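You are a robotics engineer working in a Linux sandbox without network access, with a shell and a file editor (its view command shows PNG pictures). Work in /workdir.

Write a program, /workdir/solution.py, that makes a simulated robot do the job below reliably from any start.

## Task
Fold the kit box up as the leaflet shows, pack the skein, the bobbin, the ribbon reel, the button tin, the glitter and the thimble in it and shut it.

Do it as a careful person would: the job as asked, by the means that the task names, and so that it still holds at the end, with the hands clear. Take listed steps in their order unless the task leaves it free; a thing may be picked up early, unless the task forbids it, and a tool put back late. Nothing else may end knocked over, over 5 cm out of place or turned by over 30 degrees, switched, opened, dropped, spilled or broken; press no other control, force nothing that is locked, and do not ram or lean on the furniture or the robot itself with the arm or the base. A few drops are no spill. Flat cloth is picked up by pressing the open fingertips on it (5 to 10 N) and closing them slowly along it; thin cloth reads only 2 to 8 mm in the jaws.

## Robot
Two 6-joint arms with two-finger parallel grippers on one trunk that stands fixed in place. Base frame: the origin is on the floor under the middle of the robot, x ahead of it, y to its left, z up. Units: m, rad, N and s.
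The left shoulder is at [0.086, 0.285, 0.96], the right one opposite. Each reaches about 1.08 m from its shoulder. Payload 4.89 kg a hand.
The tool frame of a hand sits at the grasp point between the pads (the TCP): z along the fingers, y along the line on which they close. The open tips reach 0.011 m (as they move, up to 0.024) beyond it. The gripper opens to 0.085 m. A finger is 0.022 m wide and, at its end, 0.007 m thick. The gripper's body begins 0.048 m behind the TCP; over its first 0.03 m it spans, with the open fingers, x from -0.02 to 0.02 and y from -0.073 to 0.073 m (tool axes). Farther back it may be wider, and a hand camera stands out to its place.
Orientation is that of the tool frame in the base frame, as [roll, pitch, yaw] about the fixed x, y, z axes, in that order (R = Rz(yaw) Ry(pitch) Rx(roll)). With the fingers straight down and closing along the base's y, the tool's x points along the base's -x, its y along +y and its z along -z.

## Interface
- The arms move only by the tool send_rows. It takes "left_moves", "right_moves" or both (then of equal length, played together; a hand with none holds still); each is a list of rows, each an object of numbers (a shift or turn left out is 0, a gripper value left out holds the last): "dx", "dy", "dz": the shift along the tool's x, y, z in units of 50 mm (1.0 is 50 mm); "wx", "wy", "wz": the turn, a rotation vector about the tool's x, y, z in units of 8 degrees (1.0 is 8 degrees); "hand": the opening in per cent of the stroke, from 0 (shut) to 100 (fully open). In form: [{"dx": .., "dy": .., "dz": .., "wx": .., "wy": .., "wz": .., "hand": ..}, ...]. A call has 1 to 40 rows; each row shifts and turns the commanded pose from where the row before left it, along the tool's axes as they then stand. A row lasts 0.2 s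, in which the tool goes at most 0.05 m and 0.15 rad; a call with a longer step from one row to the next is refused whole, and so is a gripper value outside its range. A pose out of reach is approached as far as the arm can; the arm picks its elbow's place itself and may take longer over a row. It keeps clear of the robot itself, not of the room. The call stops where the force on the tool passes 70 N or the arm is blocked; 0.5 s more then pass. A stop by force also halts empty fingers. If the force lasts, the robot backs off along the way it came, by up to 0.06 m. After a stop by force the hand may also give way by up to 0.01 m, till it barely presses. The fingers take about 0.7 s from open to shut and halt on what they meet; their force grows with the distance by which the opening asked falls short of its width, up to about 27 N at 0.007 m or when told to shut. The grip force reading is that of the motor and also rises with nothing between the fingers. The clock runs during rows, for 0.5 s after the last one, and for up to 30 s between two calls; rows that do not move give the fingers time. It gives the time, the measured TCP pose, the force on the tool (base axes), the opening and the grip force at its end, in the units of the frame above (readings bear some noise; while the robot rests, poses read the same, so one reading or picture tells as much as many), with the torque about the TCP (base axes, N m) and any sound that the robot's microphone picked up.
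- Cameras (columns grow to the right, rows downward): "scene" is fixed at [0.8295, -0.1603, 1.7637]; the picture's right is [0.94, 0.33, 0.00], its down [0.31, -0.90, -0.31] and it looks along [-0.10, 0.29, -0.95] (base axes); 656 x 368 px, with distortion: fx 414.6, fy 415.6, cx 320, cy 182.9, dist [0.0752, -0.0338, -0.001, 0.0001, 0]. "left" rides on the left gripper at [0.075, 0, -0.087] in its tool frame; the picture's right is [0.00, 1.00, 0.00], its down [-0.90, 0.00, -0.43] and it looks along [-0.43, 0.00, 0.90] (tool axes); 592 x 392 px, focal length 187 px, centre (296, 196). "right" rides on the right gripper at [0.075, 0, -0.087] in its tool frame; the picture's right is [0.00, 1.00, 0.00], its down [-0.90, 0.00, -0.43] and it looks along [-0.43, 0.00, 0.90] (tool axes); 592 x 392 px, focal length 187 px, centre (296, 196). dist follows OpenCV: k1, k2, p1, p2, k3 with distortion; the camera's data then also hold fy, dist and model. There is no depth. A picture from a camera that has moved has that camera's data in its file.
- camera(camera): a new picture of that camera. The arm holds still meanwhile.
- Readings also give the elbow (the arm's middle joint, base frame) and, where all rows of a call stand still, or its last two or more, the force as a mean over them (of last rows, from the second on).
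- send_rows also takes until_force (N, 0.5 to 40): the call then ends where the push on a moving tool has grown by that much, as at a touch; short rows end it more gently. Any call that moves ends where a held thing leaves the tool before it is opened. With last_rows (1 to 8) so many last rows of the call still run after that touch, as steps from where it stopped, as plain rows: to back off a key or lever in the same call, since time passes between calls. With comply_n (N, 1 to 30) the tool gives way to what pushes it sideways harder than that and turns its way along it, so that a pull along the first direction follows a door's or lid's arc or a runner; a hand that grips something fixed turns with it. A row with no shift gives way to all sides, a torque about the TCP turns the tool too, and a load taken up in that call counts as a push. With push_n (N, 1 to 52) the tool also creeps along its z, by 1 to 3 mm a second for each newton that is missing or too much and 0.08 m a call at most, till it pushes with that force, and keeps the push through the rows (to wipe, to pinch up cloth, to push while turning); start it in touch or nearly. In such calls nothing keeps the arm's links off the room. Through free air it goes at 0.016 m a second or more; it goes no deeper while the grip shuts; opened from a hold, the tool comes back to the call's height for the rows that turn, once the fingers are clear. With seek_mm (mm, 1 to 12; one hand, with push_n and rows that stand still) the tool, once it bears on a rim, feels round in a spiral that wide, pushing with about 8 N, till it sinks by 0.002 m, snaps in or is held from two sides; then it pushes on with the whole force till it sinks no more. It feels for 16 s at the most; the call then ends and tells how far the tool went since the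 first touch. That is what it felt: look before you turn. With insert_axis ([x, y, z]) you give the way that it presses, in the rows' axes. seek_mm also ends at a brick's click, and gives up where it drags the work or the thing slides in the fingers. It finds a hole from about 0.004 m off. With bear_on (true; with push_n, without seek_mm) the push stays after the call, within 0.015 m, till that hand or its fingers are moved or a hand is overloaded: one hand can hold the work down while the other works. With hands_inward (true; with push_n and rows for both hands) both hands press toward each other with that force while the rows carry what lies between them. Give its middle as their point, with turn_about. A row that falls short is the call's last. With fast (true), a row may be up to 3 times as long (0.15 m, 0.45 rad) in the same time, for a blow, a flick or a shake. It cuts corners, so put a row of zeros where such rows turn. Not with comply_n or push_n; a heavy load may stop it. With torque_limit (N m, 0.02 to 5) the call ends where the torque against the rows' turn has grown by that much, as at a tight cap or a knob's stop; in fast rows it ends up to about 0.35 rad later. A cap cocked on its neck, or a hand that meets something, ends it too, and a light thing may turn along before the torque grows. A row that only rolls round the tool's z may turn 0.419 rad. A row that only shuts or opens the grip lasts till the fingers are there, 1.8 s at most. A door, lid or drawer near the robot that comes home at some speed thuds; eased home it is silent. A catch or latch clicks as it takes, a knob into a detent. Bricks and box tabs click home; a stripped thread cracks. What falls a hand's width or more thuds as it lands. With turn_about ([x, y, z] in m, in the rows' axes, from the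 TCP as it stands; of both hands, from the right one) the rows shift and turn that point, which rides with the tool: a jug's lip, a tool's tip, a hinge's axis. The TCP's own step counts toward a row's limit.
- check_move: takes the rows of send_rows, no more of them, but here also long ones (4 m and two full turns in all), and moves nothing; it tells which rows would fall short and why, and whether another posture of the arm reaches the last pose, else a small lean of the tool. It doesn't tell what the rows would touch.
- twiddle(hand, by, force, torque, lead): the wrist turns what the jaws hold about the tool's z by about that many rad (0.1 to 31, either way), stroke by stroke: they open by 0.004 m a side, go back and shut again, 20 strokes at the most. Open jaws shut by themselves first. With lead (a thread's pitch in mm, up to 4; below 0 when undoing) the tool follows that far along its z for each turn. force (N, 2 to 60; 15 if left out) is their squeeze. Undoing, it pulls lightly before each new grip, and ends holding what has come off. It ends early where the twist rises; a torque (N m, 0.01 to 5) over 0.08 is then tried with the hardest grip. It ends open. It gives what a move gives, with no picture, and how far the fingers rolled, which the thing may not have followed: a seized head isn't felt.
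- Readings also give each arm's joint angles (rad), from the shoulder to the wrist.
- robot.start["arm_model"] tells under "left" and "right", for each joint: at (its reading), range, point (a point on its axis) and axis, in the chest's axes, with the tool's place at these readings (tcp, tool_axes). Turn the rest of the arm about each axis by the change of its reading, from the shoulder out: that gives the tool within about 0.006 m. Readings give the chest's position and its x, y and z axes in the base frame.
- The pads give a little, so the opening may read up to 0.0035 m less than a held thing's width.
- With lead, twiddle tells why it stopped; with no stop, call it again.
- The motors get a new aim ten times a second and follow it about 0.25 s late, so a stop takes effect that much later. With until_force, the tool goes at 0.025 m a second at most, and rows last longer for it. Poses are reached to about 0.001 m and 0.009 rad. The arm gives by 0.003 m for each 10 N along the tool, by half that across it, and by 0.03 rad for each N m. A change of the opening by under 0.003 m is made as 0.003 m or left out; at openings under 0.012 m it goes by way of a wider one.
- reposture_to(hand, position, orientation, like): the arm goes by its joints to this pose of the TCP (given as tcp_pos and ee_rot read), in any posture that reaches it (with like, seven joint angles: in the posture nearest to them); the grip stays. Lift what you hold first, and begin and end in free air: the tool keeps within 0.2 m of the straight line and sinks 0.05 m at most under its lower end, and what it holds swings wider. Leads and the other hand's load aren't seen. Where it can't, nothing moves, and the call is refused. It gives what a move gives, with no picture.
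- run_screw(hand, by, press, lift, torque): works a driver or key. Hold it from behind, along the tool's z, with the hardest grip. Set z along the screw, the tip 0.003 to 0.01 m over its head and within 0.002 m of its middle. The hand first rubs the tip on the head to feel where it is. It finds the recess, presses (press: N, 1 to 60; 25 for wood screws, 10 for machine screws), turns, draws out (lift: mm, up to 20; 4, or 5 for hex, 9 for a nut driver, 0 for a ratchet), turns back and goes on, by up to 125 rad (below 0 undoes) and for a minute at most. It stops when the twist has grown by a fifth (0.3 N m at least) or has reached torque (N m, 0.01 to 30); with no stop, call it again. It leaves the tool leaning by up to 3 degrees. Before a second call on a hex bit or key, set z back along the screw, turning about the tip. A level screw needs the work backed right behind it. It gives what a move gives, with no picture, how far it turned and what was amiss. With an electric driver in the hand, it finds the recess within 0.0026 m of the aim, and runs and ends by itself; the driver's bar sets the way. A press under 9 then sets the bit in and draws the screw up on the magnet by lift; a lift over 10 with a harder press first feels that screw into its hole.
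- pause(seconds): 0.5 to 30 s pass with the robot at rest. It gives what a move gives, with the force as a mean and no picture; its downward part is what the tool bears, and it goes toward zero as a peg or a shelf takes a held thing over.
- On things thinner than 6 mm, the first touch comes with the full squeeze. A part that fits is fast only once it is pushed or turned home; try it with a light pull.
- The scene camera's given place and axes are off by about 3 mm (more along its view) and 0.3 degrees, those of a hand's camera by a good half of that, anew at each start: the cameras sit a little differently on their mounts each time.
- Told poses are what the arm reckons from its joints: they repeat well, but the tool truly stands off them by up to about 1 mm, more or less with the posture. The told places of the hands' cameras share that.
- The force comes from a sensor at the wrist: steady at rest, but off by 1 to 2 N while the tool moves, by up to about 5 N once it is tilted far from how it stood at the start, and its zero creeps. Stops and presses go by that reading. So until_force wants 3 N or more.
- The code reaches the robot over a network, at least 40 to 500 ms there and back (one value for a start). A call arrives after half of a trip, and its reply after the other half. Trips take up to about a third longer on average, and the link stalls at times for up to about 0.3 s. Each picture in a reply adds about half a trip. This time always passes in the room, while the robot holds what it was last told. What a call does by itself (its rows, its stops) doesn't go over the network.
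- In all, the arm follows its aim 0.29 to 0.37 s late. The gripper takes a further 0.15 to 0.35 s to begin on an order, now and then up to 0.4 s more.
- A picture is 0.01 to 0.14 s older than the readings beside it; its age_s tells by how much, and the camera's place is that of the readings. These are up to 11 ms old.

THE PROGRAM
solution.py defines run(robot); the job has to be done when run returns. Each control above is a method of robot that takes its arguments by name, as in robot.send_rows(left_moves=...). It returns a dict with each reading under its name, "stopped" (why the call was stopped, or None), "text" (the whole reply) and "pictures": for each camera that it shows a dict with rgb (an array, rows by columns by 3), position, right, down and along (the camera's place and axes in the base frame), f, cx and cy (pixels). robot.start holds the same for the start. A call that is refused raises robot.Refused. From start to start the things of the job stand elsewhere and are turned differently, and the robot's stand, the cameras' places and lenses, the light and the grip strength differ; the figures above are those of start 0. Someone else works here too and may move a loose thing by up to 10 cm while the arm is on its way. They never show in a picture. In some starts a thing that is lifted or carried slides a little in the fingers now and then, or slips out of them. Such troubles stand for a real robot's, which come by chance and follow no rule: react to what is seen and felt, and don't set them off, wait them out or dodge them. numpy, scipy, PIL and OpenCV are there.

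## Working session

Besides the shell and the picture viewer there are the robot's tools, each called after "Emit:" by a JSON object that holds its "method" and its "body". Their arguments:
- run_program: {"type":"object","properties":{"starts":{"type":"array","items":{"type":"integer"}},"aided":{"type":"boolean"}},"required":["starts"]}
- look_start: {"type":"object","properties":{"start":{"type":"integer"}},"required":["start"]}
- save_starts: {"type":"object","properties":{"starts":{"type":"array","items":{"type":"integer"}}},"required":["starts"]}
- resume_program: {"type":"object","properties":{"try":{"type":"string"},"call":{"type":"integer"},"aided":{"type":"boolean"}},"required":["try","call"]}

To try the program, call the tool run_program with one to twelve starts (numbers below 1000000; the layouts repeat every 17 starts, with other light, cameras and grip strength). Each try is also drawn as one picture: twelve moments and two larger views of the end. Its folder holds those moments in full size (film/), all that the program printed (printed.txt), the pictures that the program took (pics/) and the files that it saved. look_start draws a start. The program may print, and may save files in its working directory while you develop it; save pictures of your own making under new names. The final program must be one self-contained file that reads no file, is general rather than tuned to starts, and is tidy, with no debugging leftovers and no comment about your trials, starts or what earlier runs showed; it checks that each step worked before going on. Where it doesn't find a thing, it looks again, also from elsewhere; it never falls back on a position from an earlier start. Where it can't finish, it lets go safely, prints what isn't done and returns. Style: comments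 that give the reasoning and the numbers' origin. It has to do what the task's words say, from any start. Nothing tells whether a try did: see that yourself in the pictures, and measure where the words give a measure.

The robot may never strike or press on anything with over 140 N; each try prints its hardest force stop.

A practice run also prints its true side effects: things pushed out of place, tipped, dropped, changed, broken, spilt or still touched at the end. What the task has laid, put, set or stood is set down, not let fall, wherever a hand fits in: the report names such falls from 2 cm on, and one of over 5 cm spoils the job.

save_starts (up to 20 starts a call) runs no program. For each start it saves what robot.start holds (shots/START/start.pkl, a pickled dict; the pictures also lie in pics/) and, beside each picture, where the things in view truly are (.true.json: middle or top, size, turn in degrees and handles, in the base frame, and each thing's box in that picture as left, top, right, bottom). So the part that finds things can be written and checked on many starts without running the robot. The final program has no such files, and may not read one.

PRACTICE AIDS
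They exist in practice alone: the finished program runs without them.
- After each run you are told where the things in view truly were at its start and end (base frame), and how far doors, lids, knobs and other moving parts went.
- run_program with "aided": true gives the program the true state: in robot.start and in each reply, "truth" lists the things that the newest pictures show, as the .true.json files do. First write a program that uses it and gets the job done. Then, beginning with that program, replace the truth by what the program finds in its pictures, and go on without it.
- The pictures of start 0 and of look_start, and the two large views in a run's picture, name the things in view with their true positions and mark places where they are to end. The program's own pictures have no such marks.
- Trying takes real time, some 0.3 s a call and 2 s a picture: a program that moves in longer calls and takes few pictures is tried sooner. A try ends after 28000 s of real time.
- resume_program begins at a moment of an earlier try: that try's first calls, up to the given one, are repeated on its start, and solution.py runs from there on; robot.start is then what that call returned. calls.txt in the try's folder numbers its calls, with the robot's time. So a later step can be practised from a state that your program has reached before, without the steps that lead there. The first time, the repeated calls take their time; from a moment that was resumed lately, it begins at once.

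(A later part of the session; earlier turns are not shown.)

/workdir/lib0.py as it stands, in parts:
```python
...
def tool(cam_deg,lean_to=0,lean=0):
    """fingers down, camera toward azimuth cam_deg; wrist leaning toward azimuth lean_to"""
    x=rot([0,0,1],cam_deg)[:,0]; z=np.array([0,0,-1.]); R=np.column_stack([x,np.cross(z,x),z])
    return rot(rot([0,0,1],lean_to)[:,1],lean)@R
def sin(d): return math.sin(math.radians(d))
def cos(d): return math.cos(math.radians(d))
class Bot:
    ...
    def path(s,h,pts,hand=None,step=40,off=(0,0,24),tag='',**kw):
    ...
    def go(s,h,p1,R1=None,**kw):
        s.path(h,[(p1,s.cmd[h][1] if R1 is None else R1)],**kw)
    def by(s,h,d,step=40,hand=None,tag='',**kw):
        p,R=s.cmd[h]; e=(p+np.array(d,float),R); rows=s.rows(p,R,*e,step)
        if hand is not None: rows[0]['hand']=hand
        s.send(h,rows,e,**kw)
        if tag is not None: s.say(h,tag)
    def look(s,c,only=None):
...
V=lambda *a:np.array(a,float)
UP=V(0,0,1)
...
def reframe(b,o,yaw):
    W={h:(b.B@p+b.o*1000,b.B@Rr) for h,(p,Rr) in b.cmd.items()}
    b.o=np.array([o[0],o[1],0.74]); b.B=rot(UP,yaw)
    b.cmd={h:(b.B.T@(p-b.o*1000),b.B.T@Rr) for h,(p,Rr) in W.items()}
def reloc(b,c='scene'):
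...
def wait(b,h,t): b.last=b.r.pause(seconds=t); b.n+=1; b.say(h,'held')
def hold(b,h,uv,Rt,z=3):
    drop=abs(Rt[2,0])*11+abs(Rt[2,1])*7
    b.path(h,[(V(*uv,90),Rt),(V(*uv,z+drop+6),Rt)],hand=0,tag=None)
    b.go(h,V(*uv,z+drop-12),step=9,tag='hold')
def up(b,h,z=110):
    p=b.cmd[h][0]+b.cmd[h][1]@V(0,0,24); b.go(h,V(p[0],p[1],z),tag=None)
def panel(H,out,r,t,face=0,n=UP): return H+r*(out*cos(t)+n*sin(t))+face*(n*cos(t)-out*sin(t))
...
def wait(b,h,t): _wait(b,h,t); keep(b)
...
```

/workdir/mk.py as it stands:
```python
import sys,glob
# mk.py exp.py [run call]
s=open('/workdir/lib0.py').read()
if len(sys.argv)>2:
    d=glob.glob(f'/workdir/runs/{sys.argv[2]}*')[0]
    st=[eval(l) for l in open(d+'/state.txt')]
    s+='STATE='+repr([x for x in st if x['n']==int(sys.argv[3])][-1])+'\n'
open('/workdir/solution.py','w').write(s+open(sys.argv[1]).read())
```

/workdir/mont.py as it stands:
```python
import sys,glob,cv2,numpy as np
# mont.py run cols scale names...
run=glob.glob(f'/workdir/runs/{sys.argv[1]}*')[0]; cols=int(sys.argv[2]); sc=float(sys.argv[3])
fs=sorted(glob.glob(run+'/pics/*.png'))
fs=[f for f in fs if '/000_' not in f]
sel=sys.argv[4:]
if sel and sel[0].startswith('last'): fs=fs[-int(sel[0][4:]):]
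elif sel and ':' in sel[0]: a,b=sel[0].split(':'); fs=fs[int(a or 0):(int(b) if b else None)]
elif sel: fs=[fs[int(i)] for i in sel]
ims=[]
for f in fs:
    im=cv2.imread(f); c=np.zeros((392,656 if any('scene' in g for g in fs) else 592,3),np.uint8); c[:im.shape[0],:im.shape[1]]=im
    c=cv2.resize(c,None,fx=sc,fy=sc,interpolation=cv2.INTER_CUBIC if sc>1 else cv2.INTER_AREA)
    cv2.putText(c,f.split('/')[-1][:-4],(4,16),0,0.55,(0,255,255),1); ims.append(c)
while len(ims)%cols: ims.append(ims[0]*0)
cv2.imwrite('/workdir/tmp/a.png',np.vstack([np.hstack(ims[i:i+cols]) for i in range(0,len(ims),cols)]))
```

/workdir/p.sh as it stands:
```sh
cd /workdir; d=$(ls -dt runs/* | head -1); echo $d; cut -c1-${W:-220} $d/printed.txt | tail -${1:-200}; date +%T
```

View /workdir/start0/pics/000_scene.png

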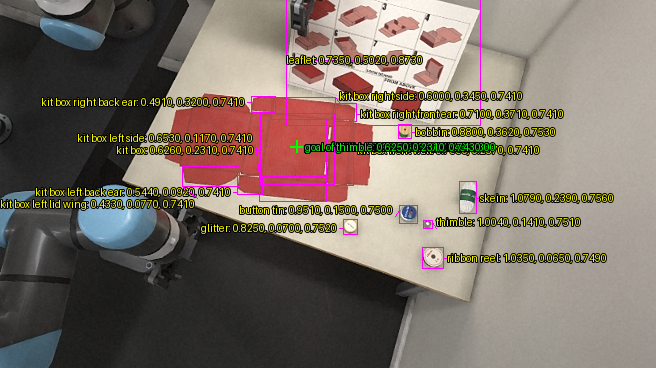

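```bash
cd /workdir && python3 mont.py 023 2 1.2 last4 && cat runs/019_start0/solution.py | tail -40; ls runs; cat runs/023_start0/printed.txt | cut -c1-200
```

```text
    def down(*grp):
        b.path(A,[(c(be,40),tool(180,180,15+be/9)) for be in grp],off=off,step=10,tag=f'b{grp[-1]}'); b.say(B_); b.look(A)
    down(5,15,25); down(35,45,55); wait(b,A,2)
    b.path(B_,[(V(84,v,44),Rs)],off=offr,tag='rolled'); b.look(A)
    down(65,72); down(80,85); down(90)
    b.by(A,[2,0,0],tag='more'); b.look(A)
    b.path(B_,[(V(83,v,42),tool(160,-90,30))],off=offr,tag='half'); b.look(A)
    b.path(B_,[(V(82,v,40),Rr)],off=offr,tag='flat'); b.look(A)
    b.by(A,[2,0,-2],tag='more'); b.look(A)
def run(robot):
    b=Bot(robot)
    hold(b,L,(0,35),tool(135,150,20))
    side(b,R,-1,tool(-90))
    b.look(R)
    b.go(L,[-60,60,220],tag=None)
    Rg=tool(180,-90,0)
    b.path(R,[(V(-30,-91,100),Rg),V(-30,-91,24)],hand=45,tag=None)
    b.by(R,[0,0,0],hand=0,tag='grip')
    p,Rr=b.cmd[R]; Q=rot(UP,-13.2); d=b.B.T@V(-30,-75,0)
    b.path(R,[(Q@p+d,Q@Rr)],off=(0,0,0),step=15,tag='moved')
    b.by(R,[0,0,0],hand=45,tag=None)
    up(b,R)
    reloc(b,R)
    hold(b,R,(0,-30),tool(-135,-120,20))
    side(b,L,1,tool(90))
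    b.look(L)
    ear(b,L,1,1,90)
    ear(b,L,1,-1,90); b.look(L)
    b.go(L,[-60,120,130],tag=None)
    up(b,R); b.go(R,[-20,-160,130],tool(-90,-90,5),tag=None)
    hold(b,L,(0,30),tool(135,120,20))
    ear(b,R,-1,1,-90)
    ear(b,R,-1,-1,-90)
    b.go(R,[-60,-120,130],tool(-135,-130,25),tag=None)
    up(b,L); b.go(L,[190,40,130],tool(180),tag=None)
    reloc(b,L)
    hold(b,R,(-35,-35),tool(-120,-120,28))
    front(b,L,tool(180))
    b.only=('wall','side','front ear')
    roll4(b,L,R)
002_start0
003_start0
004_start0
005_start0
006_start0
007_start0
008_start0
009_start0
010_start0
011_start0
012_start0
013_start0
014_start0
015_start0
016_start0
017_start0
018_start0
019_start0
020_start0
021_start0
022_start0
023_start0
92   look scene BOX [-1.3  4.9  2. ] y91.0 t0; left back ear=87; right back ear=92
frame [595.7 160.9] 0.82
95 hold l tip [-205.    26.1    6.1] F [-7.7 -0.7 37.8] w 0.0  
97 bite r tip [-235.4 -128.1   -0.1] F [  0.9 -16.8   6.2] w 0.0  
98 pry r tip [-235.3 -116.7   28.7] F [ -0.5 -14.2   5.8] w 0.0  
99 over r tip [-234.9  -55.5   17.5] F [ 0.2 -1.4  4.6] w 0.0  
100   look right BOX [0.3 0.1 2. ] y90.0 t0; left back ear=87; left lid wing=153; right back ear=92
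101 held r tip [-234.9  -66.4   17.2] F [ 0.2 -0.7  4.1] w 0.0  
103   look right BOX [0.3 0.1 2. ] y90.0 t0; left back ear=87; left lid wing=89; right back ear=92
106 bite r tip [-341.2   -0.9    0.5] F [-15.3  -2.2   5.6] w 0.0  
107 pry r tip [-329.6   -1.    29.3] F [-11.6  -2.9   6.7] w 0.0  
108 over r tip [-280.1    0.1   30.2] F [-1.8  1.   3.5] w 0.0  
109   look right BOX [3.3 0.  2. ] y90.0 t0; left back ear=87; left lid wing=89; lid flap=124; right back ear=92
110 held r tip [-290.9   -0.    30. ] F [-1.3  1.   3.4] w 0.0  
112   look right BOX [3.3 0.  2. ] y90.0 t0; left back ear=87; left lid wing=89; lid flap=71; right back ear=92
117 hold r tip [-209.1  -20.     6.1] F [-3.7 -2.7 25.1] w 0.0  
119 bite l tip [-234.4  129.6   -0.1] F [-1.6 20.9  3. ] w 0.0  
120 pry l tip [-235.   117.9   29.1] F [-4.  16.7  8.6] w 0.0  
121 over l tip [-234.6   56.7   15.3] F [-1.3  1.7  4.1] w 0.0  
122   look left BOX [3.3 0.  2. ] y91.0 t0; left back ear=87; left lid wing=89; lid flap=71; right back ear=92; right lid wing=157
123 held l tip [-234.6   67.7   15.2] F [-1.   1.4  3.7] w 0.0  
125   look left BOX [3.3 0.  2. ] y91.0 t0; left back ear=87; left lid wing=89; lid flap=71; right back ear=92; right lid wing=92
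127   look right BOX [3.3 0.  2. ] y91.0 t0; left back ear=87; left lid wing=89; lid flap=71; right back ear=92; right lid wing=92
128   look scene BOX [3.3 0.  2. ] y91.0 t0; left back ear=87; left lid wing=89; lid flap=71; right back ear=92; right lid wing=92
```

View /workdir/tmp/a.png

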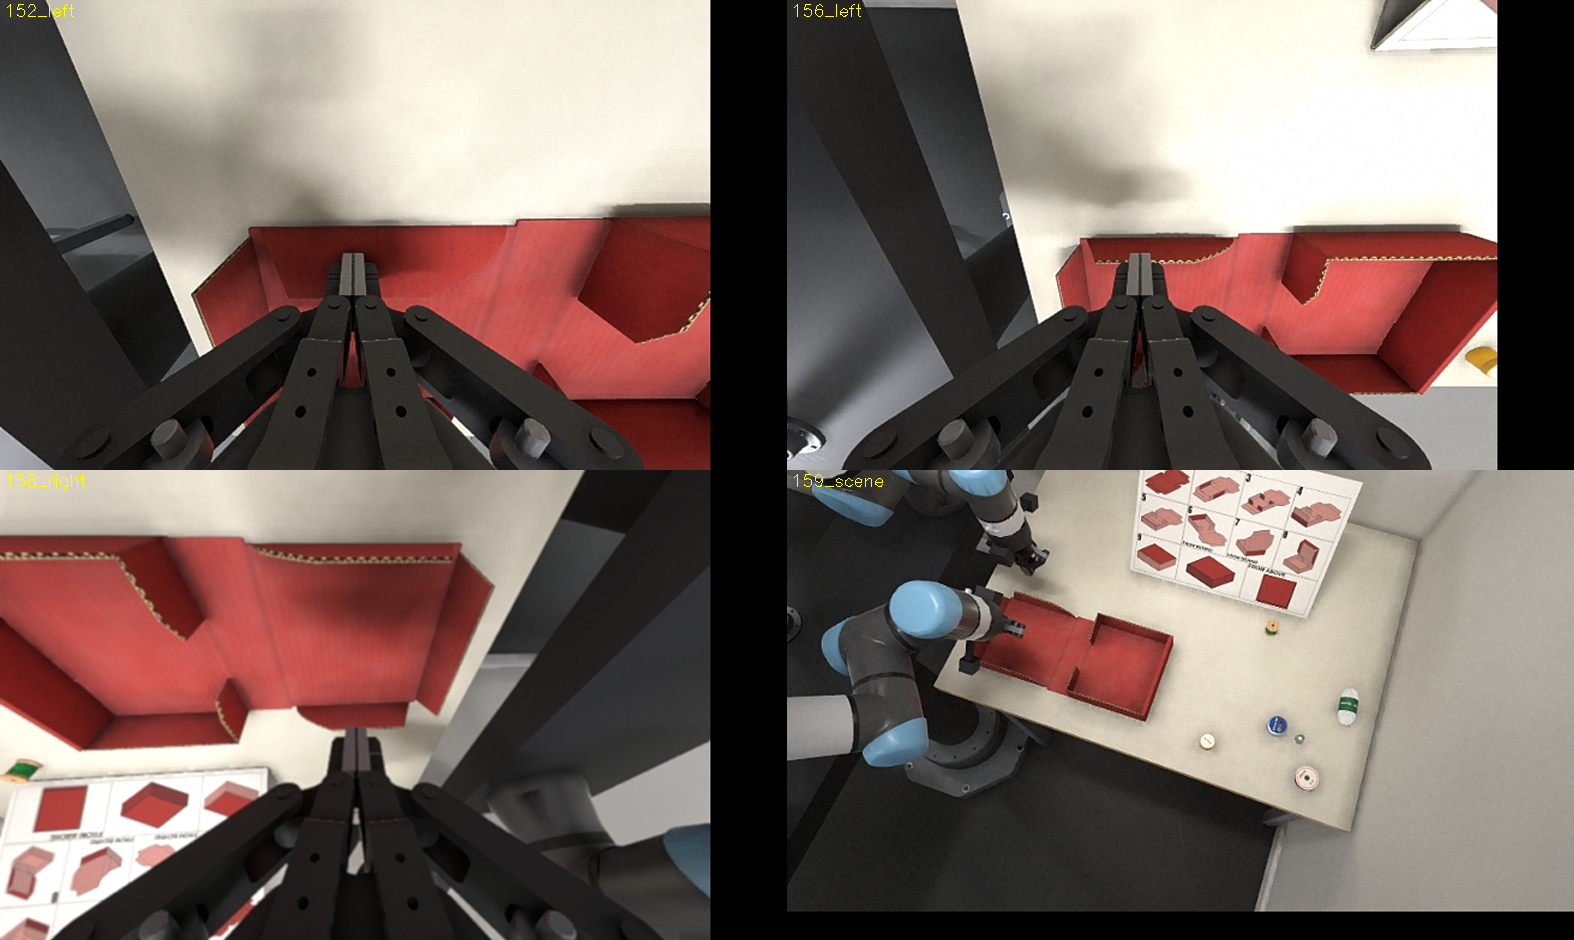

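```bash
cd /workdir && ls runs/023_start0 runs/002_start0/pics; cat shots/0/pics/000_scene.true.json | head -c 5000
```

```text
runs/002_start0/pics:
000_left.json
000_left.png
000_right.json
000_right.png
000_scene.json
000_scene.png
002_left.json
002_left.png
005_left.json
005_left.png
007_left.json
007_left.png
009_left.json
009_left.png
011_left.json
011_left.png
015_left.json
015_left.png
018_left.json
018_left.png
020_left.json
020_left.png
022_left.json
022_left.png
025_left.json
025_left.png

runs/023_start0:
calls.txt
film
film.png
pics
printed.txt
solution.py
state.txt
{"time_s": 0.0, "things": [{"name": "kit box", "centre": [0.626, 0.231, 0.741], "size": [0.183, 0.173, 0.003], "yaw": 103.0, "tilt": 0, "foot_top_z": [0.74, 0.743], "box": [260, 113, 334, 184]}, {"name": "skein", "centre": [1.079, 0.239, 0.756], "size": [0.081, 0.035, 0.032], "yaw": -86.0, "tilt": 0, "foot_top_z": [0.74, 0.772], "box": [459, 181, 476, 213]}, {"name": "kit box inside", "top": [0.625, 0.231, 0.743], "size": [0.156, 0.136], "yaw": 103.0}, {"name": "bobbin", "centre": [0.88, 0.362, 0.753], "size": [0.028, 0.028, 0.027], "yaw": 143.0, "tilt": 0, "foot_top_z": [0.74, 0.767], "box": [398, 124, 411, 138]}, {"name": "ribbon reel", "centre": [1.035, 0.065, 0.749], "size": [0.046, 0.046, 0.019], "yaw": 67.0, "tilt": 0, "foot_top_z": [0.74, 0.759], "box": [422, 247, 443, 268]}, {"name": "button tin", "centre": [0.951, 0.15, 0.75], "size": [0.042, 0.042, 0.021], "yaw": -91.0, "tilt": 0, "foot_top_z": [0.74, 0.761], "box": [399, 205, 417, 223]}, {"name": "glitter", "centre": [0.825, 0.07, 0.752], "size": [0.032, 0.032, 0.024], "yaw": -24.0, "tilt": 0, "foot_top_z": [0.74, 0.764], "box": [343, 219, 357, 234]}, {"name": "thimble", "centre": [1.004, 0.141, 0.751], "size": [0.02, 0.02, 0.022], "yaw":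 42.0, "tilt": 0, "foot_top_z": [0.74, 0.762], "box": [423, 220, 432, 228]}, {"name": "leaflet", "centre": [0.735, 0.502, 0.873], "size": [0.42, 0.193, 0.265], "yaw": 2.0, "tilt": 0, "foot_top_z": [0.74, 1.005], "box": [286, -9, 480, 125]}, {"name": "kit box left back ear", "centre": [0.544, 0.092, 0.741], "handles": [[0.52, 0.097, 0.741]], "moves": "turns", "axis": [-0.23, 0.97, 0.0], "pivot": [0.572, 0.098, 0.741], "now": 0.0, "shut_open": [90.0, 0.0], "box": [237, 175, 262, 194]}, {"name": "kit box right side", "centre": [0.6, 0.345, 0.741], "moves": "turns", "axis": [0.97, 0.23, 0.0], "pivot": [0.606, 0.32, 0.741], "now": 0.0, "shut_open": [90.0, 0.0], "box": [271, 97, 335, 119]}, {"name": "kit box left lid wing", "centre": [0.433, 0.077, 0.741], "handles": [[0.425, 0.06, 0.741]], "moves": "turns", "axis": [-0.97, -0.23, 0.0], "pivot": [0.432, 0.097, 0.741], "now": 0.0, "shut_open": [90.0, 0.0], "box": [182, 166, 239, 186]}, {"name": "kit box right front ear", "centre": [0.71, 0.371, 0.741], "handles": [[0.733, 0.372, 0.741]], "moves": "turns", "axis": [0.23, -0.97, 0.0], "pivot": [0.681, 0.365, 0.741], "now": -0.0, "shut_open": [90.0, 0.0], "box": [333, 103, 356, 121]}, {"name": "kit box right back ear", "centre": [0.491, 0.32, 0.741], "handles": [[0.471, 0.311, 0.741]], "moves": "turns", "axis": [-0.23, 0.97, 0.0], "pivot": [0.519, 0.327, 0.741], "now": 0.0, "shut_open": [90.0, 0.0], "box": [251, 96, 275, 112]}, {"name": "kit box left side", "centre": [0.653, 0.117, 0.741], "moves": "turns", "axis": [-0.97, -0.23, 0.0], "pivot": [0.647, 0.142, 0.741], "now": 0.0, "shut_open": [90.0, 0.0], "box": [259, 176, 326, 201]}, {"name": "kit box front wall", "centre": [0.736, 0.257, 0.741], "moves": "turns", "axis": [0.23, -0.97, 0.0], "pivot": [0.711, 0.251, 0.741], "now":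 -0.0, "shut_open": [90.0, 0.0], "box": [326, 119, 353, 185]}]}
```

```bash
cd /workdir && cat >> lib0.py <<'EOF'
def lift(b,h,f=71,top=92,v=25):
    Hb=V(-86.5,v,1.5)
    def at(phi,dep=22):
        lean=np.interp(phi,[0,92],[f-90,50]); d=V(sin(lean),0,cos(lean))
        K=panel(Hb,V(-1,0,0),214.5,phi)
        return (K+d*(42.5-dep),tool(90,0,lean))
    b.path(h,[at(0,-50),at(0)],hand=40,tag='at flap')
    b.by(h,[0,0,0],hand=0,tag='grip')
    for grp in ((5,10,15,20,25,30),(36,42,48,54,60),(66,72,78,84,top)):
        b.path(h,[at(p) for p in grp],step=25,tag=f'phi{grp[-1]}'); b.look(h)
    wait(b,h,3); b.look('scene')
    b.path(h,[at(p) for p in (84,76,68)],step=25,tag='back'); b.look(h)
    b.by(h,[0,0,0],hand=50,tag='open')
    b.path(h,[at(68,-50)],tag='off'); b.look(h)
EOF
cat > e.py <<'EOF'
def run(robot):
    b=Bot(robot); b.only=('wing','flap','lid','back')
    reframe(b,(0.599,0.161),0.8)
    b.go(R,[0,-45,130],tool(-90,-90,25),tag=None)
    hold(b,R,(0,-30),tool(-90,-90,25))
    b.go(L,[-310,25,120],tool(90),tag=None)
    lift(b,L)
    b.look('scene')
EOF
python3 mk.py e.py 023 128
```

```text
(no output)
```

Emit:
{"method": "resume_program", "body": {"try": "runs/023_start0", "call": 128, "aided": true}}

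```text
start 0: the program ran to its end; ended at 278 s after 20 calls; force stops 0; side effects: kit box is still touched; picture: runs/024_start0/film.png
truly, at the start (base frame, m): kit box middle [0.626, 0.231, 0.741], turned 103.0 degrees; skein middle [1.079, 0.239, 0.756], turned -86.0 degrees; kit box inside top [0.625, 0.231, 0.743], turned 103.0 degrees; bobbin middle [0.88, 0.362, 0.753], turned 143.0 degrees; ribbon reel middle [1.035, 0.065, 0.749], turned 67.0 degrees; button tin middle [0.951, 0.15, 0.75], turned -91.0 degrees; glitter middle [0.825, 0.07, 0.752], turned -24.0 degrees; thimble middle [1.004, 0.141, 0.751], turned 42.0 degrees; leaflet middle [0.735, 0.502, 0.873], turned 2.0 degrees; kit box left back ear middle [0.544, 0.092, 0.741], turned to 0.0 degrees (shut 90.0, open 0.0); kit box right side middle [0.6, 0.345, 0.741], turned to 0.0 degrees (shut 90.0, open 0.0); kit box left lid wing middle [0.433, 0.077, 0.741], turned to 0.0 degrees (shut 90.0, open 0.0); kit box right front ear middle [0.71, 0.371, 0.741], turned to -0.0 degrees (shut 90.0, open 0.0); kit box right back ear middle [0.491, 0.32, 0.741], turned to 0.0 degrees (shut 90.0, open 0.0); kit box left side middle [0.653, 0.117, 0.741], turned to 0.0 degrees (shut 90.0, open 0.0); kit box front wall middle [0.736, 0.257, 0.741], turned to -0.0 degrees (shut 90.0, open 0.0)
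truly, at the end (base frame, m): kit box middle [0.6, 0.162, 0.741], turned 91.0 degrees; skein middle [1.079, 0.239, 0.756], turned -86.0 degrees; kit box inside top [0.598, 0.161, 0.743], turned 91.0 degrees; bobbin middle [0.88, 0.362, 0.753], turned 143.0 degrees; ribbon reel middle [1.035, 0.065, 0.749], turned 67.0 degrees; button tin middle [0.951, 0.15, 0.75], turned -91.0 degrees; glitter middle [0.825, 0.07, 0.752], turned -24.0 degrees; thimble middle [1.004, 0.141, 0.751], turned 42.0 degrees; kit box left side middle [0.602, 0.07, 0.767], turned to 89.1 degrees (shut 90.0, open 0.0); kit box left back ear middle [0.518, 0.096, 0.767], turned to 89.0 degrees (shut 90.0, open 0.0); kit box inner wall middle [0.68, 0.163, 0.768], turned to 91.9 degrees (shut 90.0, open 0.0); kit box front wall middle [0.687, 0.163, 0.767], turned to 89.4 degrees (shut 90.0, open 0.0); kit box wall top middle [0.683, 0.163, 0.793], turned to 87.3 degrees (shut 90.0, open 0.0); kit box back wall middle [0.491, 0.159, 0.754], turned to 28.7 degrees (shut 90.0, open 0.0); kit box right front ear middle [0.682, 0.226, 0.767], turned to 89.6 degrees (shut 90.0, open 0.0); kit box right side middle [0.598, 0.253, 0.767], turned to 89.1 degrees (shut 90.0, open 0.0)
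truly, parts that move: kit box left back ear turns from 90 (shut) to 0 (open) degrees: 0 at the start, 0 to 89 on the way, 89 at the end; kit box right side turns from 90 (shut) to 0 (open) degrees: 0 at the start, 0 to 89.1 on the way, 89.1 at the end; kit box left lid wing turns from 90 (shut) to 0 (open) degrees: 0 at the start, 0 to 153.4 on the way, 89 at the end; kit box right front ear turns from 90 (shut) to 0 (open) degrees: -0 at the start, -0 to 89.6 on the way, 89.6 at the end; kit box right back ear turns from 90 (shut) to 0 (open) degrees: 0 at the start, 0 to 92.1 on the way, 92.1 at the end; kit box left side turns from 90 (shut) to 0 (open) degrees: 0 at the start, 0 to 89.1 on the way, 89.1 at the end; kit box front wall turns from 90 (shut) to 0 (open) degrees: -0 at the start, -0 to 89.4 on the way, 89.4 at the end; kit box inner wall turns from 90 (shut) to 0 (open) degrees: 91.7 at the start, 91.7 to 91.9 on the way, 91.9 at the end
131 hold r tip [  0.9 -30.9   6.8] F [-4.2 -1.5 20.9] w 0.0  
133 at flap l tip [-313.    26.9   35.2] F [-0.9  0.   1.2] w 0.034  
134 grip l tip [-313.5   26.9   35.3] F [-1.   0.   0.7] w 0.0032  
135 phi30 l tip [-276.    26.5  143.1] F [ 1.4  1.5 -2.3] w 0.0036  
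136   look left BOX [0. 1. 1.] y91.0 t0; back wall=22; left back ear=87; lid flap=53
137 phi60 l tip [-189.6   26.2  219.3] F [ 2.3  1.1 -4.8] w 0.0036  
138   look left BOX [0. 1. 1.] y91.0 t0; back wall=51; left back ear=87; lid flap=44
139 phi92 l tip [-68.9  26.9 242.5] F [ 0.7  3.  -2.2] w 0.0032  
140   look left BOX [1. 1. 2.] y91.0 t0; back wall=82; left back ear=89; lid flap=44
141 held l tip [-68.8  26.9 242.2] F [ 0.9  2.5 -2.3] w 0.0032  
142   look scene BOX [1. 1. 2.] y91.0 t0; back wall=82; left back ear=89; lid flap=44
143 back l tip [-160.6   25.8  231.6] F [ 2.9  1.7 -3.9] w 0.0036  
144   look left BOX [ 1. -0.  2.] y91.0 t0; back wall=63; left back ear=89; lid flap=45
145 open l tip [-161.2   25.5  231.6] F [ 1.3 -0.2  0.2] w 0.0428  
146 off l tip [-123.    25.1  293.2] F [ 0.8 -0.4  0. ] w 0.0428  
147   look left BOX [ 1. -0.  1.] y91.0 t0; back wall=29; left back ear=89
148   look scene BOX [ 1. -0.  1.] y91.0 t0; back wall=29; left back ear=89
```

```bash
cd /workdir && python3 mont.py 024 3 0.9 last7
```

```text
(no output)
```

View /workdir/tmp/a.png

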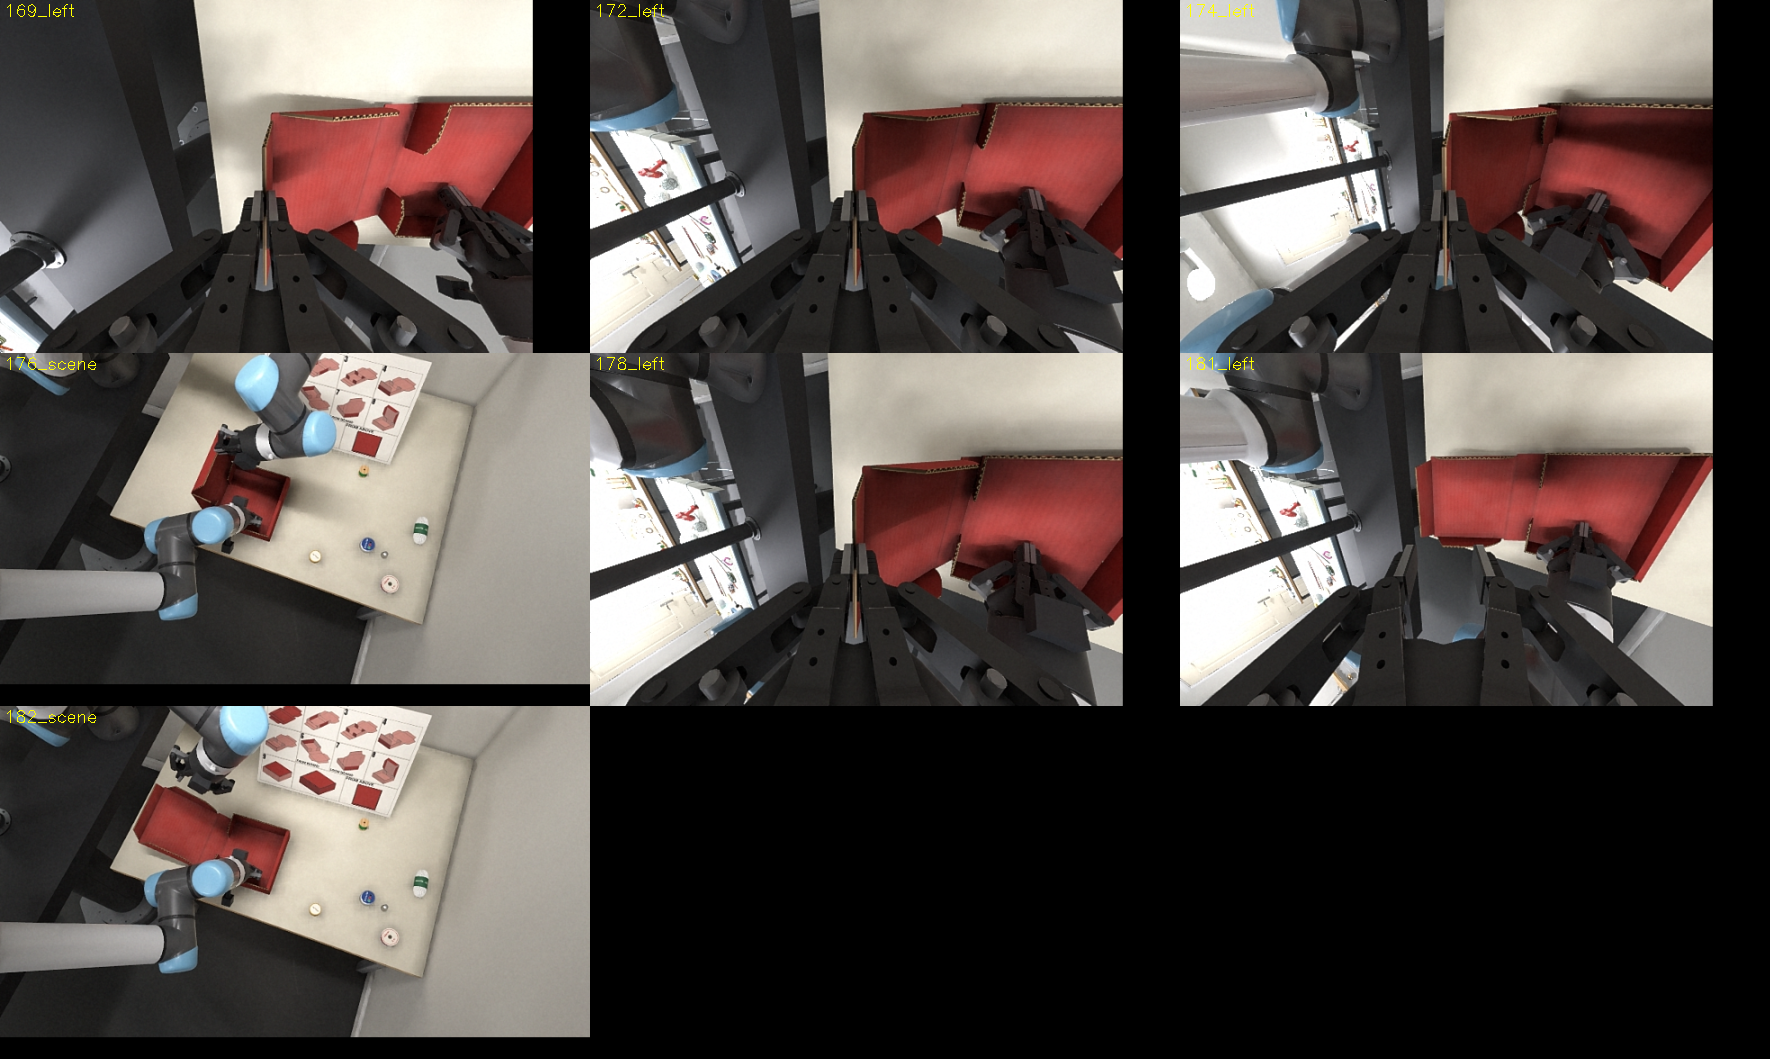

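```bash
cd /workdir && cat >> lib0.py <<'EOF'
def lift(b,h,s,top=95):
    Hb=V(-86.5,s*87,1.5)
    def at(phi,z=16):
        lean=phi-35; K=panel(Hb,V(-1,0,0),138,phi,16)
        return (K+V(sin(lean),0,cos(lean))*(z-16),tool(180,0,lean))
    b.path(h,[at(0,90),at(0)],hand=40,tag='at wing')
    b.by(h,[0,0,0],hand=0,tag='grip')
    for grp in ((5,10,15,20,25,30),(36,42,48,54,60),(66,72,78,84,top)):
        b.path(h,[at(p) for p in grp],step=25,tag=f'phi{grp[-1]}'); b.look(h)
    wait(b,h,3); b.look('scene')
    b.path(h,[at(p) for p in (84,76,68,60,52,45)],step=25,tag='back'); b.look(h)
    b.by(h,[0,0,0],hand=50,tag='open')
    b.path(h,[at(45,100)],tag='off'); b.look(h)
def shut(b,h,v=20):
    Rt=tool(90); off=V(0,7*np.sign(Rt[0,1]),24); Hb=V(-86.5,v,1.5); Hl=V(-86.5,v,53); m=V(-1,0,0)
    b.path(h,[(V(-310,v,220),Rt),V(-310,v,75)],off=off,hand=0,tag='behind'); b.look(h)
    b.path(h,[panel(Hb,m,216,p)-UP*22 for p in range(30,91,6)],off=off,step=25,tag='p90'); b.look(h)
    for grp in ((96,102,110,118),(126,134,142),(150,156),(162,),(168,),(174,),(180,),(182,)):
        b.path(h,[panel(Hl,m,140,p,-1.5) for p in grp],off=off,step=15,tag=f'p{grp[-1]}'); b.look(R)
EOF
cat > e.py <<'EOF'
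def run(robot):
    b=Bot(robot); b.only=('wing','flap','lid','back')
    reframe(b,(0.599,0.161),0.8)
    hold(b,R,(-200,-20),tool(-90,-60,25))
    b.go(L,[-340,20,100],tool(180),tag=None)
    H=V(-301,20,1.5); out=V(-1,0,0); off=V(-11,0,24)
    b.path(L,[V(-325,20,22)]+[panel(H,out,33.5,t,-1.5) for t in range(70,169,7)],off=off,step=20,tag='over'); b.look(L); wait(b,L,4)
    b.path(L,[panel(H,out,33.5,t,-2) for t in np.arange(160,100,-15)]+[panel(H,out,33.5,95,-20),panel(H,out,33.5,95,-20)+UP*80],off=off,step=20,tag=None); b.look(L)
    up(b,R,130); b.go(R,[-260,-130,130],tool(180,180,20),tag=None)
    b.go(L,[-100,120,140],tool(135,100,15),tag=None)
    reloc(b,'scene')
    hold(b,L,(0,35),tool(90,100,20))
    lift(b,R,-1)
    up(b,L,140); b.go(L,[-250,140,220],tool(90),tag=None)
    b.go(R,[96,-80,130],tool(180,-90,45),tag=None)
    b.path(R,[V(96,-30,70),V(96,-25,48)],hand=0,step=8,tag='front hold')
    shut(b,L)
    b.by(L,[0,0,60]); b.look(R); wait(b,L,3); b.look(R); b.look('scene')
EOF
python3 mk.py e.py 023 128
```

```text
(no output)
```

Emit:
{"method": "resume_program", "body": {"try": "runs/023_start0", "call": 128, "aided": true}}

```text
start 0: the program ran to its end; ended at 334 s after 58 calls; force stops 0; side effects: kit box roll is still touched; kit box lid is still touched; picture: runs/025_start0/film.png
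truly, at the start (base frame, m): kit box middle [0.626, 0.231, 0.741], turned 103.0 degrees; skein middle [1.079, 0.239, 0.756], turned -86.0 degrees; kit box inside top [0.625, 0.231, 0.743], turned 103.0 degrees; bobbin middle [0.88, 0.362, 0.753], turned 143.0 degrees; ribbon reel middle [1.035, 0.065, 0.749], turned 67.0 degrees; button tin middle [0.951, 0.15, 0.75], turned -91.0 degrees; glitter middle [0.825, 0.07, 0.752], turned -24.0 degrees; thimble middle [1.004, 0.141, 0.751], turned 42.0 degrees; leaflet middle [0.735, 0.502, 0.873], turned 2.0 degrees; kit box left back ear middle [0.544, 0.092, 0.741], turned to 0.0 degrees (shut 90.0, open 0.0); kit box right side middle [0.6, 0.345, 0.741], turned to 0.0 degrees (shut 90.0, open 0.0); kit box left lid wing middle [0.433, 0.077, 0.741], turned to 0.0 degrees (shut 90.0, open 0.0); kit box right front ear middle [0.71, 0.371, 0.741], turned to -0.0 degrees (shut 90.0, open 0.0); kit box right back ear middle [0.491, 0.32, 0.741], turned to 0.0 degrees (shut 90.0, open 0.0); kit box left side middle [0.653, 0.117, 0.741], turned to 0.0 degrees (shut 90.0, open 0.0); kit box front wall middle [0.736, 0.257, 0.741], turned to -0.0 degrees (shut 90.0, open 0.0)
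truly, at the end (base frame, m): kit box middle [0.601, 0.164, 0.742], turned 92.0 degrees; skein middle [1.079, 0.239, 0.756], turned -86.0 degrees; bobbin middle [0.88, 0.362, 0.753], turned 143.0 degrees; ribbon reel middle [1.035, 0.065, 0.749], turned 67.0 degrees; button tin middle [0.951, 0.15, 0.75], turned -91.0 degrees; glitter middle [0.825, 0.07, 0.752], turned -24.0 degrees; thimble middle [1.004, 0.141, 0.751], turned 42.0 degrees; kit box lid flap middle [0.667, 0.166, 0.834], turned to 95.8 degrees (shut 90.0, open 0.0); kit box left front ear middle [0.686, 0.104, 0.767], turned to 89.6 degrees (shut 90.0, open 0.0); kit box wall top middle [0.685, 0.167, 0.793], turned to 87.3 degrees (shut 90.0, open 0.0); kit box front wall middle [0.688, 0.167, 0.767], turned to 89.4 degrees (shut 90.0, open 0.0); kit box inner wall middle [0.681, 0.167, 0.768], turned to 91.9 degrees (shut 90.0, open 0.0); kit box lid middle [0.586, 0.164, 0.824], turned to 72.6 degrees (shut 90.0, open 0.0); kit box left lid wing middle [0.599, 0.077, 0.807], turned to 89.0 degrees (shut 90.0, open 0.0); kit box right lid wing middle [0.594, 0.252, 0.807], turned to 87.9 degrees (shut 90.0, open 0.0); kit box left side middle [0.604, 0.073, 0.768], turned to 89.3 degrees (shut 90.0, open 0.0)
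truly, parts that move: kit box left back ear turns from 90 (shut) to 0 (open) degrees: 0 at the start, 0 to 89.5 on the way, 89.5 at the end; kit box right side turns from 90 (shut) to 0 (open) degrees: 0 at the start, 0 to 89.4 on the way, 89.4 at the end; kit box left lid wing turns from 90 (shut) to 0 (open) degrees: 0 at the start, 0 to 89.8 on the way, 89 at the end; kit box right front ear turns from 90 (shut) to 0 (open) degrees: -0 at the start, -0 to 89.6 on the way, 89.6 at the end; kit box right back ear turns from 90 (shut) to 0 (open) degrees: 0 at the start, 0 to 92.1 on the way, 92 at the end; kit box left side turns from 90 (shut) to 0 (open) degrees: 0 at the start, 0 to 89.3 on the way, 89.3 at the end; kit box front wall turns from 90 (shut) to 0 (open) degrees: -0 at the start, -0 to 89.5 on the way, 89.4 at the end; kit box right lid wing turns from 90 (shut) to 0 (open) degrees: 91.6 at the start, 87.1 to 91.6 on the way, 87.9 at the end
; right back ear=92
153 back r tip [-170.9  -86.1  111.2] F [ 4.8  0.8 -6.3] w 0.0028  
154   look right BOX [2.4 2.6 2. ] y91.0 t0; back wall=49; left lid wing=89; lid flap=96; lid=-6; right back ear=92
155 open r tip [-170.9  -86.1  111.6] F [ 0.2 -0.4  0.4] w 0.0428  
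156 off r tip [-158.4  -87.3  194.7] F [-0.2  0.1  0.3] w 0.0428  
157   look right BOX [2.3 1.6 1. ] y91.0 t0; back wall=35; left back ear=90; left lid wing=89; right back ear=92
161 front hold r tip [ 97.1 -26.1  55.5] F [-0.3 -2.1 15.6] w 0.0  
162 behind l tip [-310.4   20.9   76.5] F [-0.5  0.   0.8] w 0.0  
163   look left BOX [2.4 2.6 2. ] y92.0 t1; left lid wing=89; lid flap=96; lid=-2; right lid wing=87
164 p90 l tip [-86.6  20.5 196.2] F [-1.1 -0.3  0.8] w 0.0  
165   look left BOX [2.4 2.6 3. ] y92.0 t1; lid flap=96; lid=7; right lid wing=87
166 p118 l tip [-22.2  20.3 179. ] F [-1.8 -0.2  1.2] w 0.0  
167   look right BOX [2.4 2.6 3. ] y92.0 t1; lid flap=96; lid=26; right lid wing=87
168 p142 l tip [ 22.7  20.5 141.5] F [-1.3 -0.3  1.5] w 0.0  
169   look right BOX [2.4 2.6 3. ] y92.0 t1; left lid wing=89; lid flap=96; lid=49; right lid wing=87
170 p156 l tip [ 40.9  19.9 113.1] F [-1.2  0.5  1.7] w 0.0  
171   look right BOX [2.4 2.6 2. ] y92.0 t1; left lid wing=89; lid flap=96; lid=64; right lid wing=87
172 p162 l tip [45.8 20.4 98.9] F [-1.1  0.3  2.1] w 0.0  
173   look right BOX [2.4 2.6 2. ] y92.0 t0; left lid wing=89; lid flap=96; lid=70; right lid wing=87
174 p168 l tip [50.1 20.2 85. ] F [-0.7  0.5  1.5] w 0.0  
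175   look right BOX [2.4 2.6 2. ] y92.0 t0; left lid wing=89; lid flap=97; lid=76; right lid wing=88
176 p174 l tip [52.  20.8 70.9] F [-0.2  0.   2. ] w 0.0  
177   look right BOX [2.4 2.6 2. ] y92.0 t0; left lid wing=89; lid flap=96; lid=82; right lid wing=88
178 p180 l tip [53.4 19.9 56.4] F [-0.7  0.7  1.7] w 0.0  
179   look right BOX [2.4 2.6 2. ] y92.0 t0; lid flap=96; lid=88; right lid wing=88
180 p182 l tip [54.3 20.1 51. ] F [-1.   0.2  1.7] w 0.0  
181   look right BOX [2.4 2.6 2. ] y92.0 t0; lid flap=96; lid=91; right lid wing=88
182  l tip [ 46.9  20.4 110.9] F [-0.6  0.1  0. ] w 0.0  
183   look right BOX [2.4 2.6 2. ] y92.0 t0; left lid wing=89; lid flap=96; lid=72; right lid wing=88
184 held l tip [ 47.1  20.4 110.9] F [-1.   0.   0.4] w 0.0  
185   look right BOX [2.4 2.6 2. ] y92.0 t0; left lid wing=89; lid flap=96; lid=73; right lid wing=88
186   look scene BOX [2.4 2.6 2. ] y92.0 t0; left lid wing=89; lid flap=96; lid=73; right lid wing=88
```

```bash
cd /workdir && ./p.sh 70 | head -32; python3 mont.py 025 3 0.9 last9
```

```text
runs/025_start0
130 hold r tip [-198.7  -20.1    6.3] F [-4.1 -2.9 24.3] w 0.0  
132 over l tip [-268.2   21.3   11.6] F [-1.1 -0.7  3.2] w 0.0  
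133   look left BOX [0. 0. 2.] y91.0 t0; left back ear=87; left lid wing=89; lid flap=165; right back ear=92; right lid wing=92
134 held l tip [-279.3   21.3   11.5] F [-0.1 -0.1  3.1] w 0.0  
136   look left BOX [0. 0. 2.] y91.0 t0; left back ear=87; left lid wing=89; lid flap=96; right back ear=92; right lid wing=92
140   look scene BOX [0. 0. 2.] y91.0 t0; left back ear=87; left lid wing=89; lid flap=96; right back ear=92; right lid wing=92
frame [598.7 161.3] 0.98
142 hold l tip [ 0.6 35.9  6. ] F [-6.7 -0.2 25.8] w 0.0  
143 at wing r tip [-224.3  -86.9   18.2] F [-0.1 -0.7  1.6] w 0.034  
144 grip r tip [-223.9  -86.9   18.1] F [0.3 0.6 1. ] w 0.0032  
145 phi30 r tip [-197.8  -86.7   84.4] F [ 5.1  1.7 -6.5] w 0.0032  
146   look right BOX [ 0.3 -0.3  1. ] y91.0 t0; left lid wing=90; lid flap=96; lid=2; right back ear=92
147 phi60 r tip [-141.3  -87.4  129.6] F [ 0.9 -0.2 -7. ] w 0.0032  
148   look right BOX [ 1.3 -0.4  2. ] y91.0 t0; left lid wing=90; lid flap=96; lid=2; right back ear=92
149 phi95 r tip [-57.9 -88.7 139.8] F [-6.4 -6.5 -0.5] w 0.0032  
150   look right BOX [6.3 1.6 2. ] y94.0 t0; back wall=87; left lid wing=88; lid flap=96; lid=5; right back ear=92
151 held r tip [-58.  -88.8 139.5] F [-5.4 -5.8 -1.2] w 0.0032  
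152   look scene BOX [6.4 2.6 2. ] y94.0 t0; back wall=87; left back ear=90; left lid wing=88; lid flap=96; lid=5; right back ear=92
153 back r tip [-170.9  -86.1  111.2] F [ 4.8  0.8 -6.3] w 0.0028  
154   look right BOX [2.4 2.6 2. ] y91.0 t0; back wall=49; left lid wing=89; lid flap=96; lid=-6; right back ear=92
155 open r tip [-170.9  -86.1  111.6] F [ 0.2 -0.4  0.4] w 0.0428  
156 off r tip [-158.4  -87.3  194.7] F [-0.2  0.1  0.3] w 0.0428  
157   look right BOX [2.3 1.6 1. ] y91.0 t0; back wall=35; left back ear=90; left lid wing=89; right back ear=92
161 front hold r tip [ 97.1 -26.1  55.5] F [-0.3 -2.1 15.6] w 0.0  
162 behind l tip [-310.4   20.9   76.5] F [-0.5  0.   0.8] w 0.0  
163   look left BOX [2.4 2.6 2. ] y92.0 t1; left lid wing=89; lid flap=96; lid=-2; right lid wing=87
164 p90 l tip [-86.6  20.5 196.2] F [-1.1 -0.3  0.8] w 0.0  
165   look left BOX [2.4 2.6 3. ] y92.0 t1; lid flap=96; lid=7; right lid wing=87
166 p118 l tip [-22.2  20.3 179. ] F [-1.8 -0.2  1.2] w 0.0  
167   look right BOX [2.4 2.6 3. ] y92.0 t1; lid flap=96; lid=26; right lid wing=87
168 p142 l tip [ 22.7  20.5 141.5] F [-1.3 -0.3  1.5] w 0.0  
```

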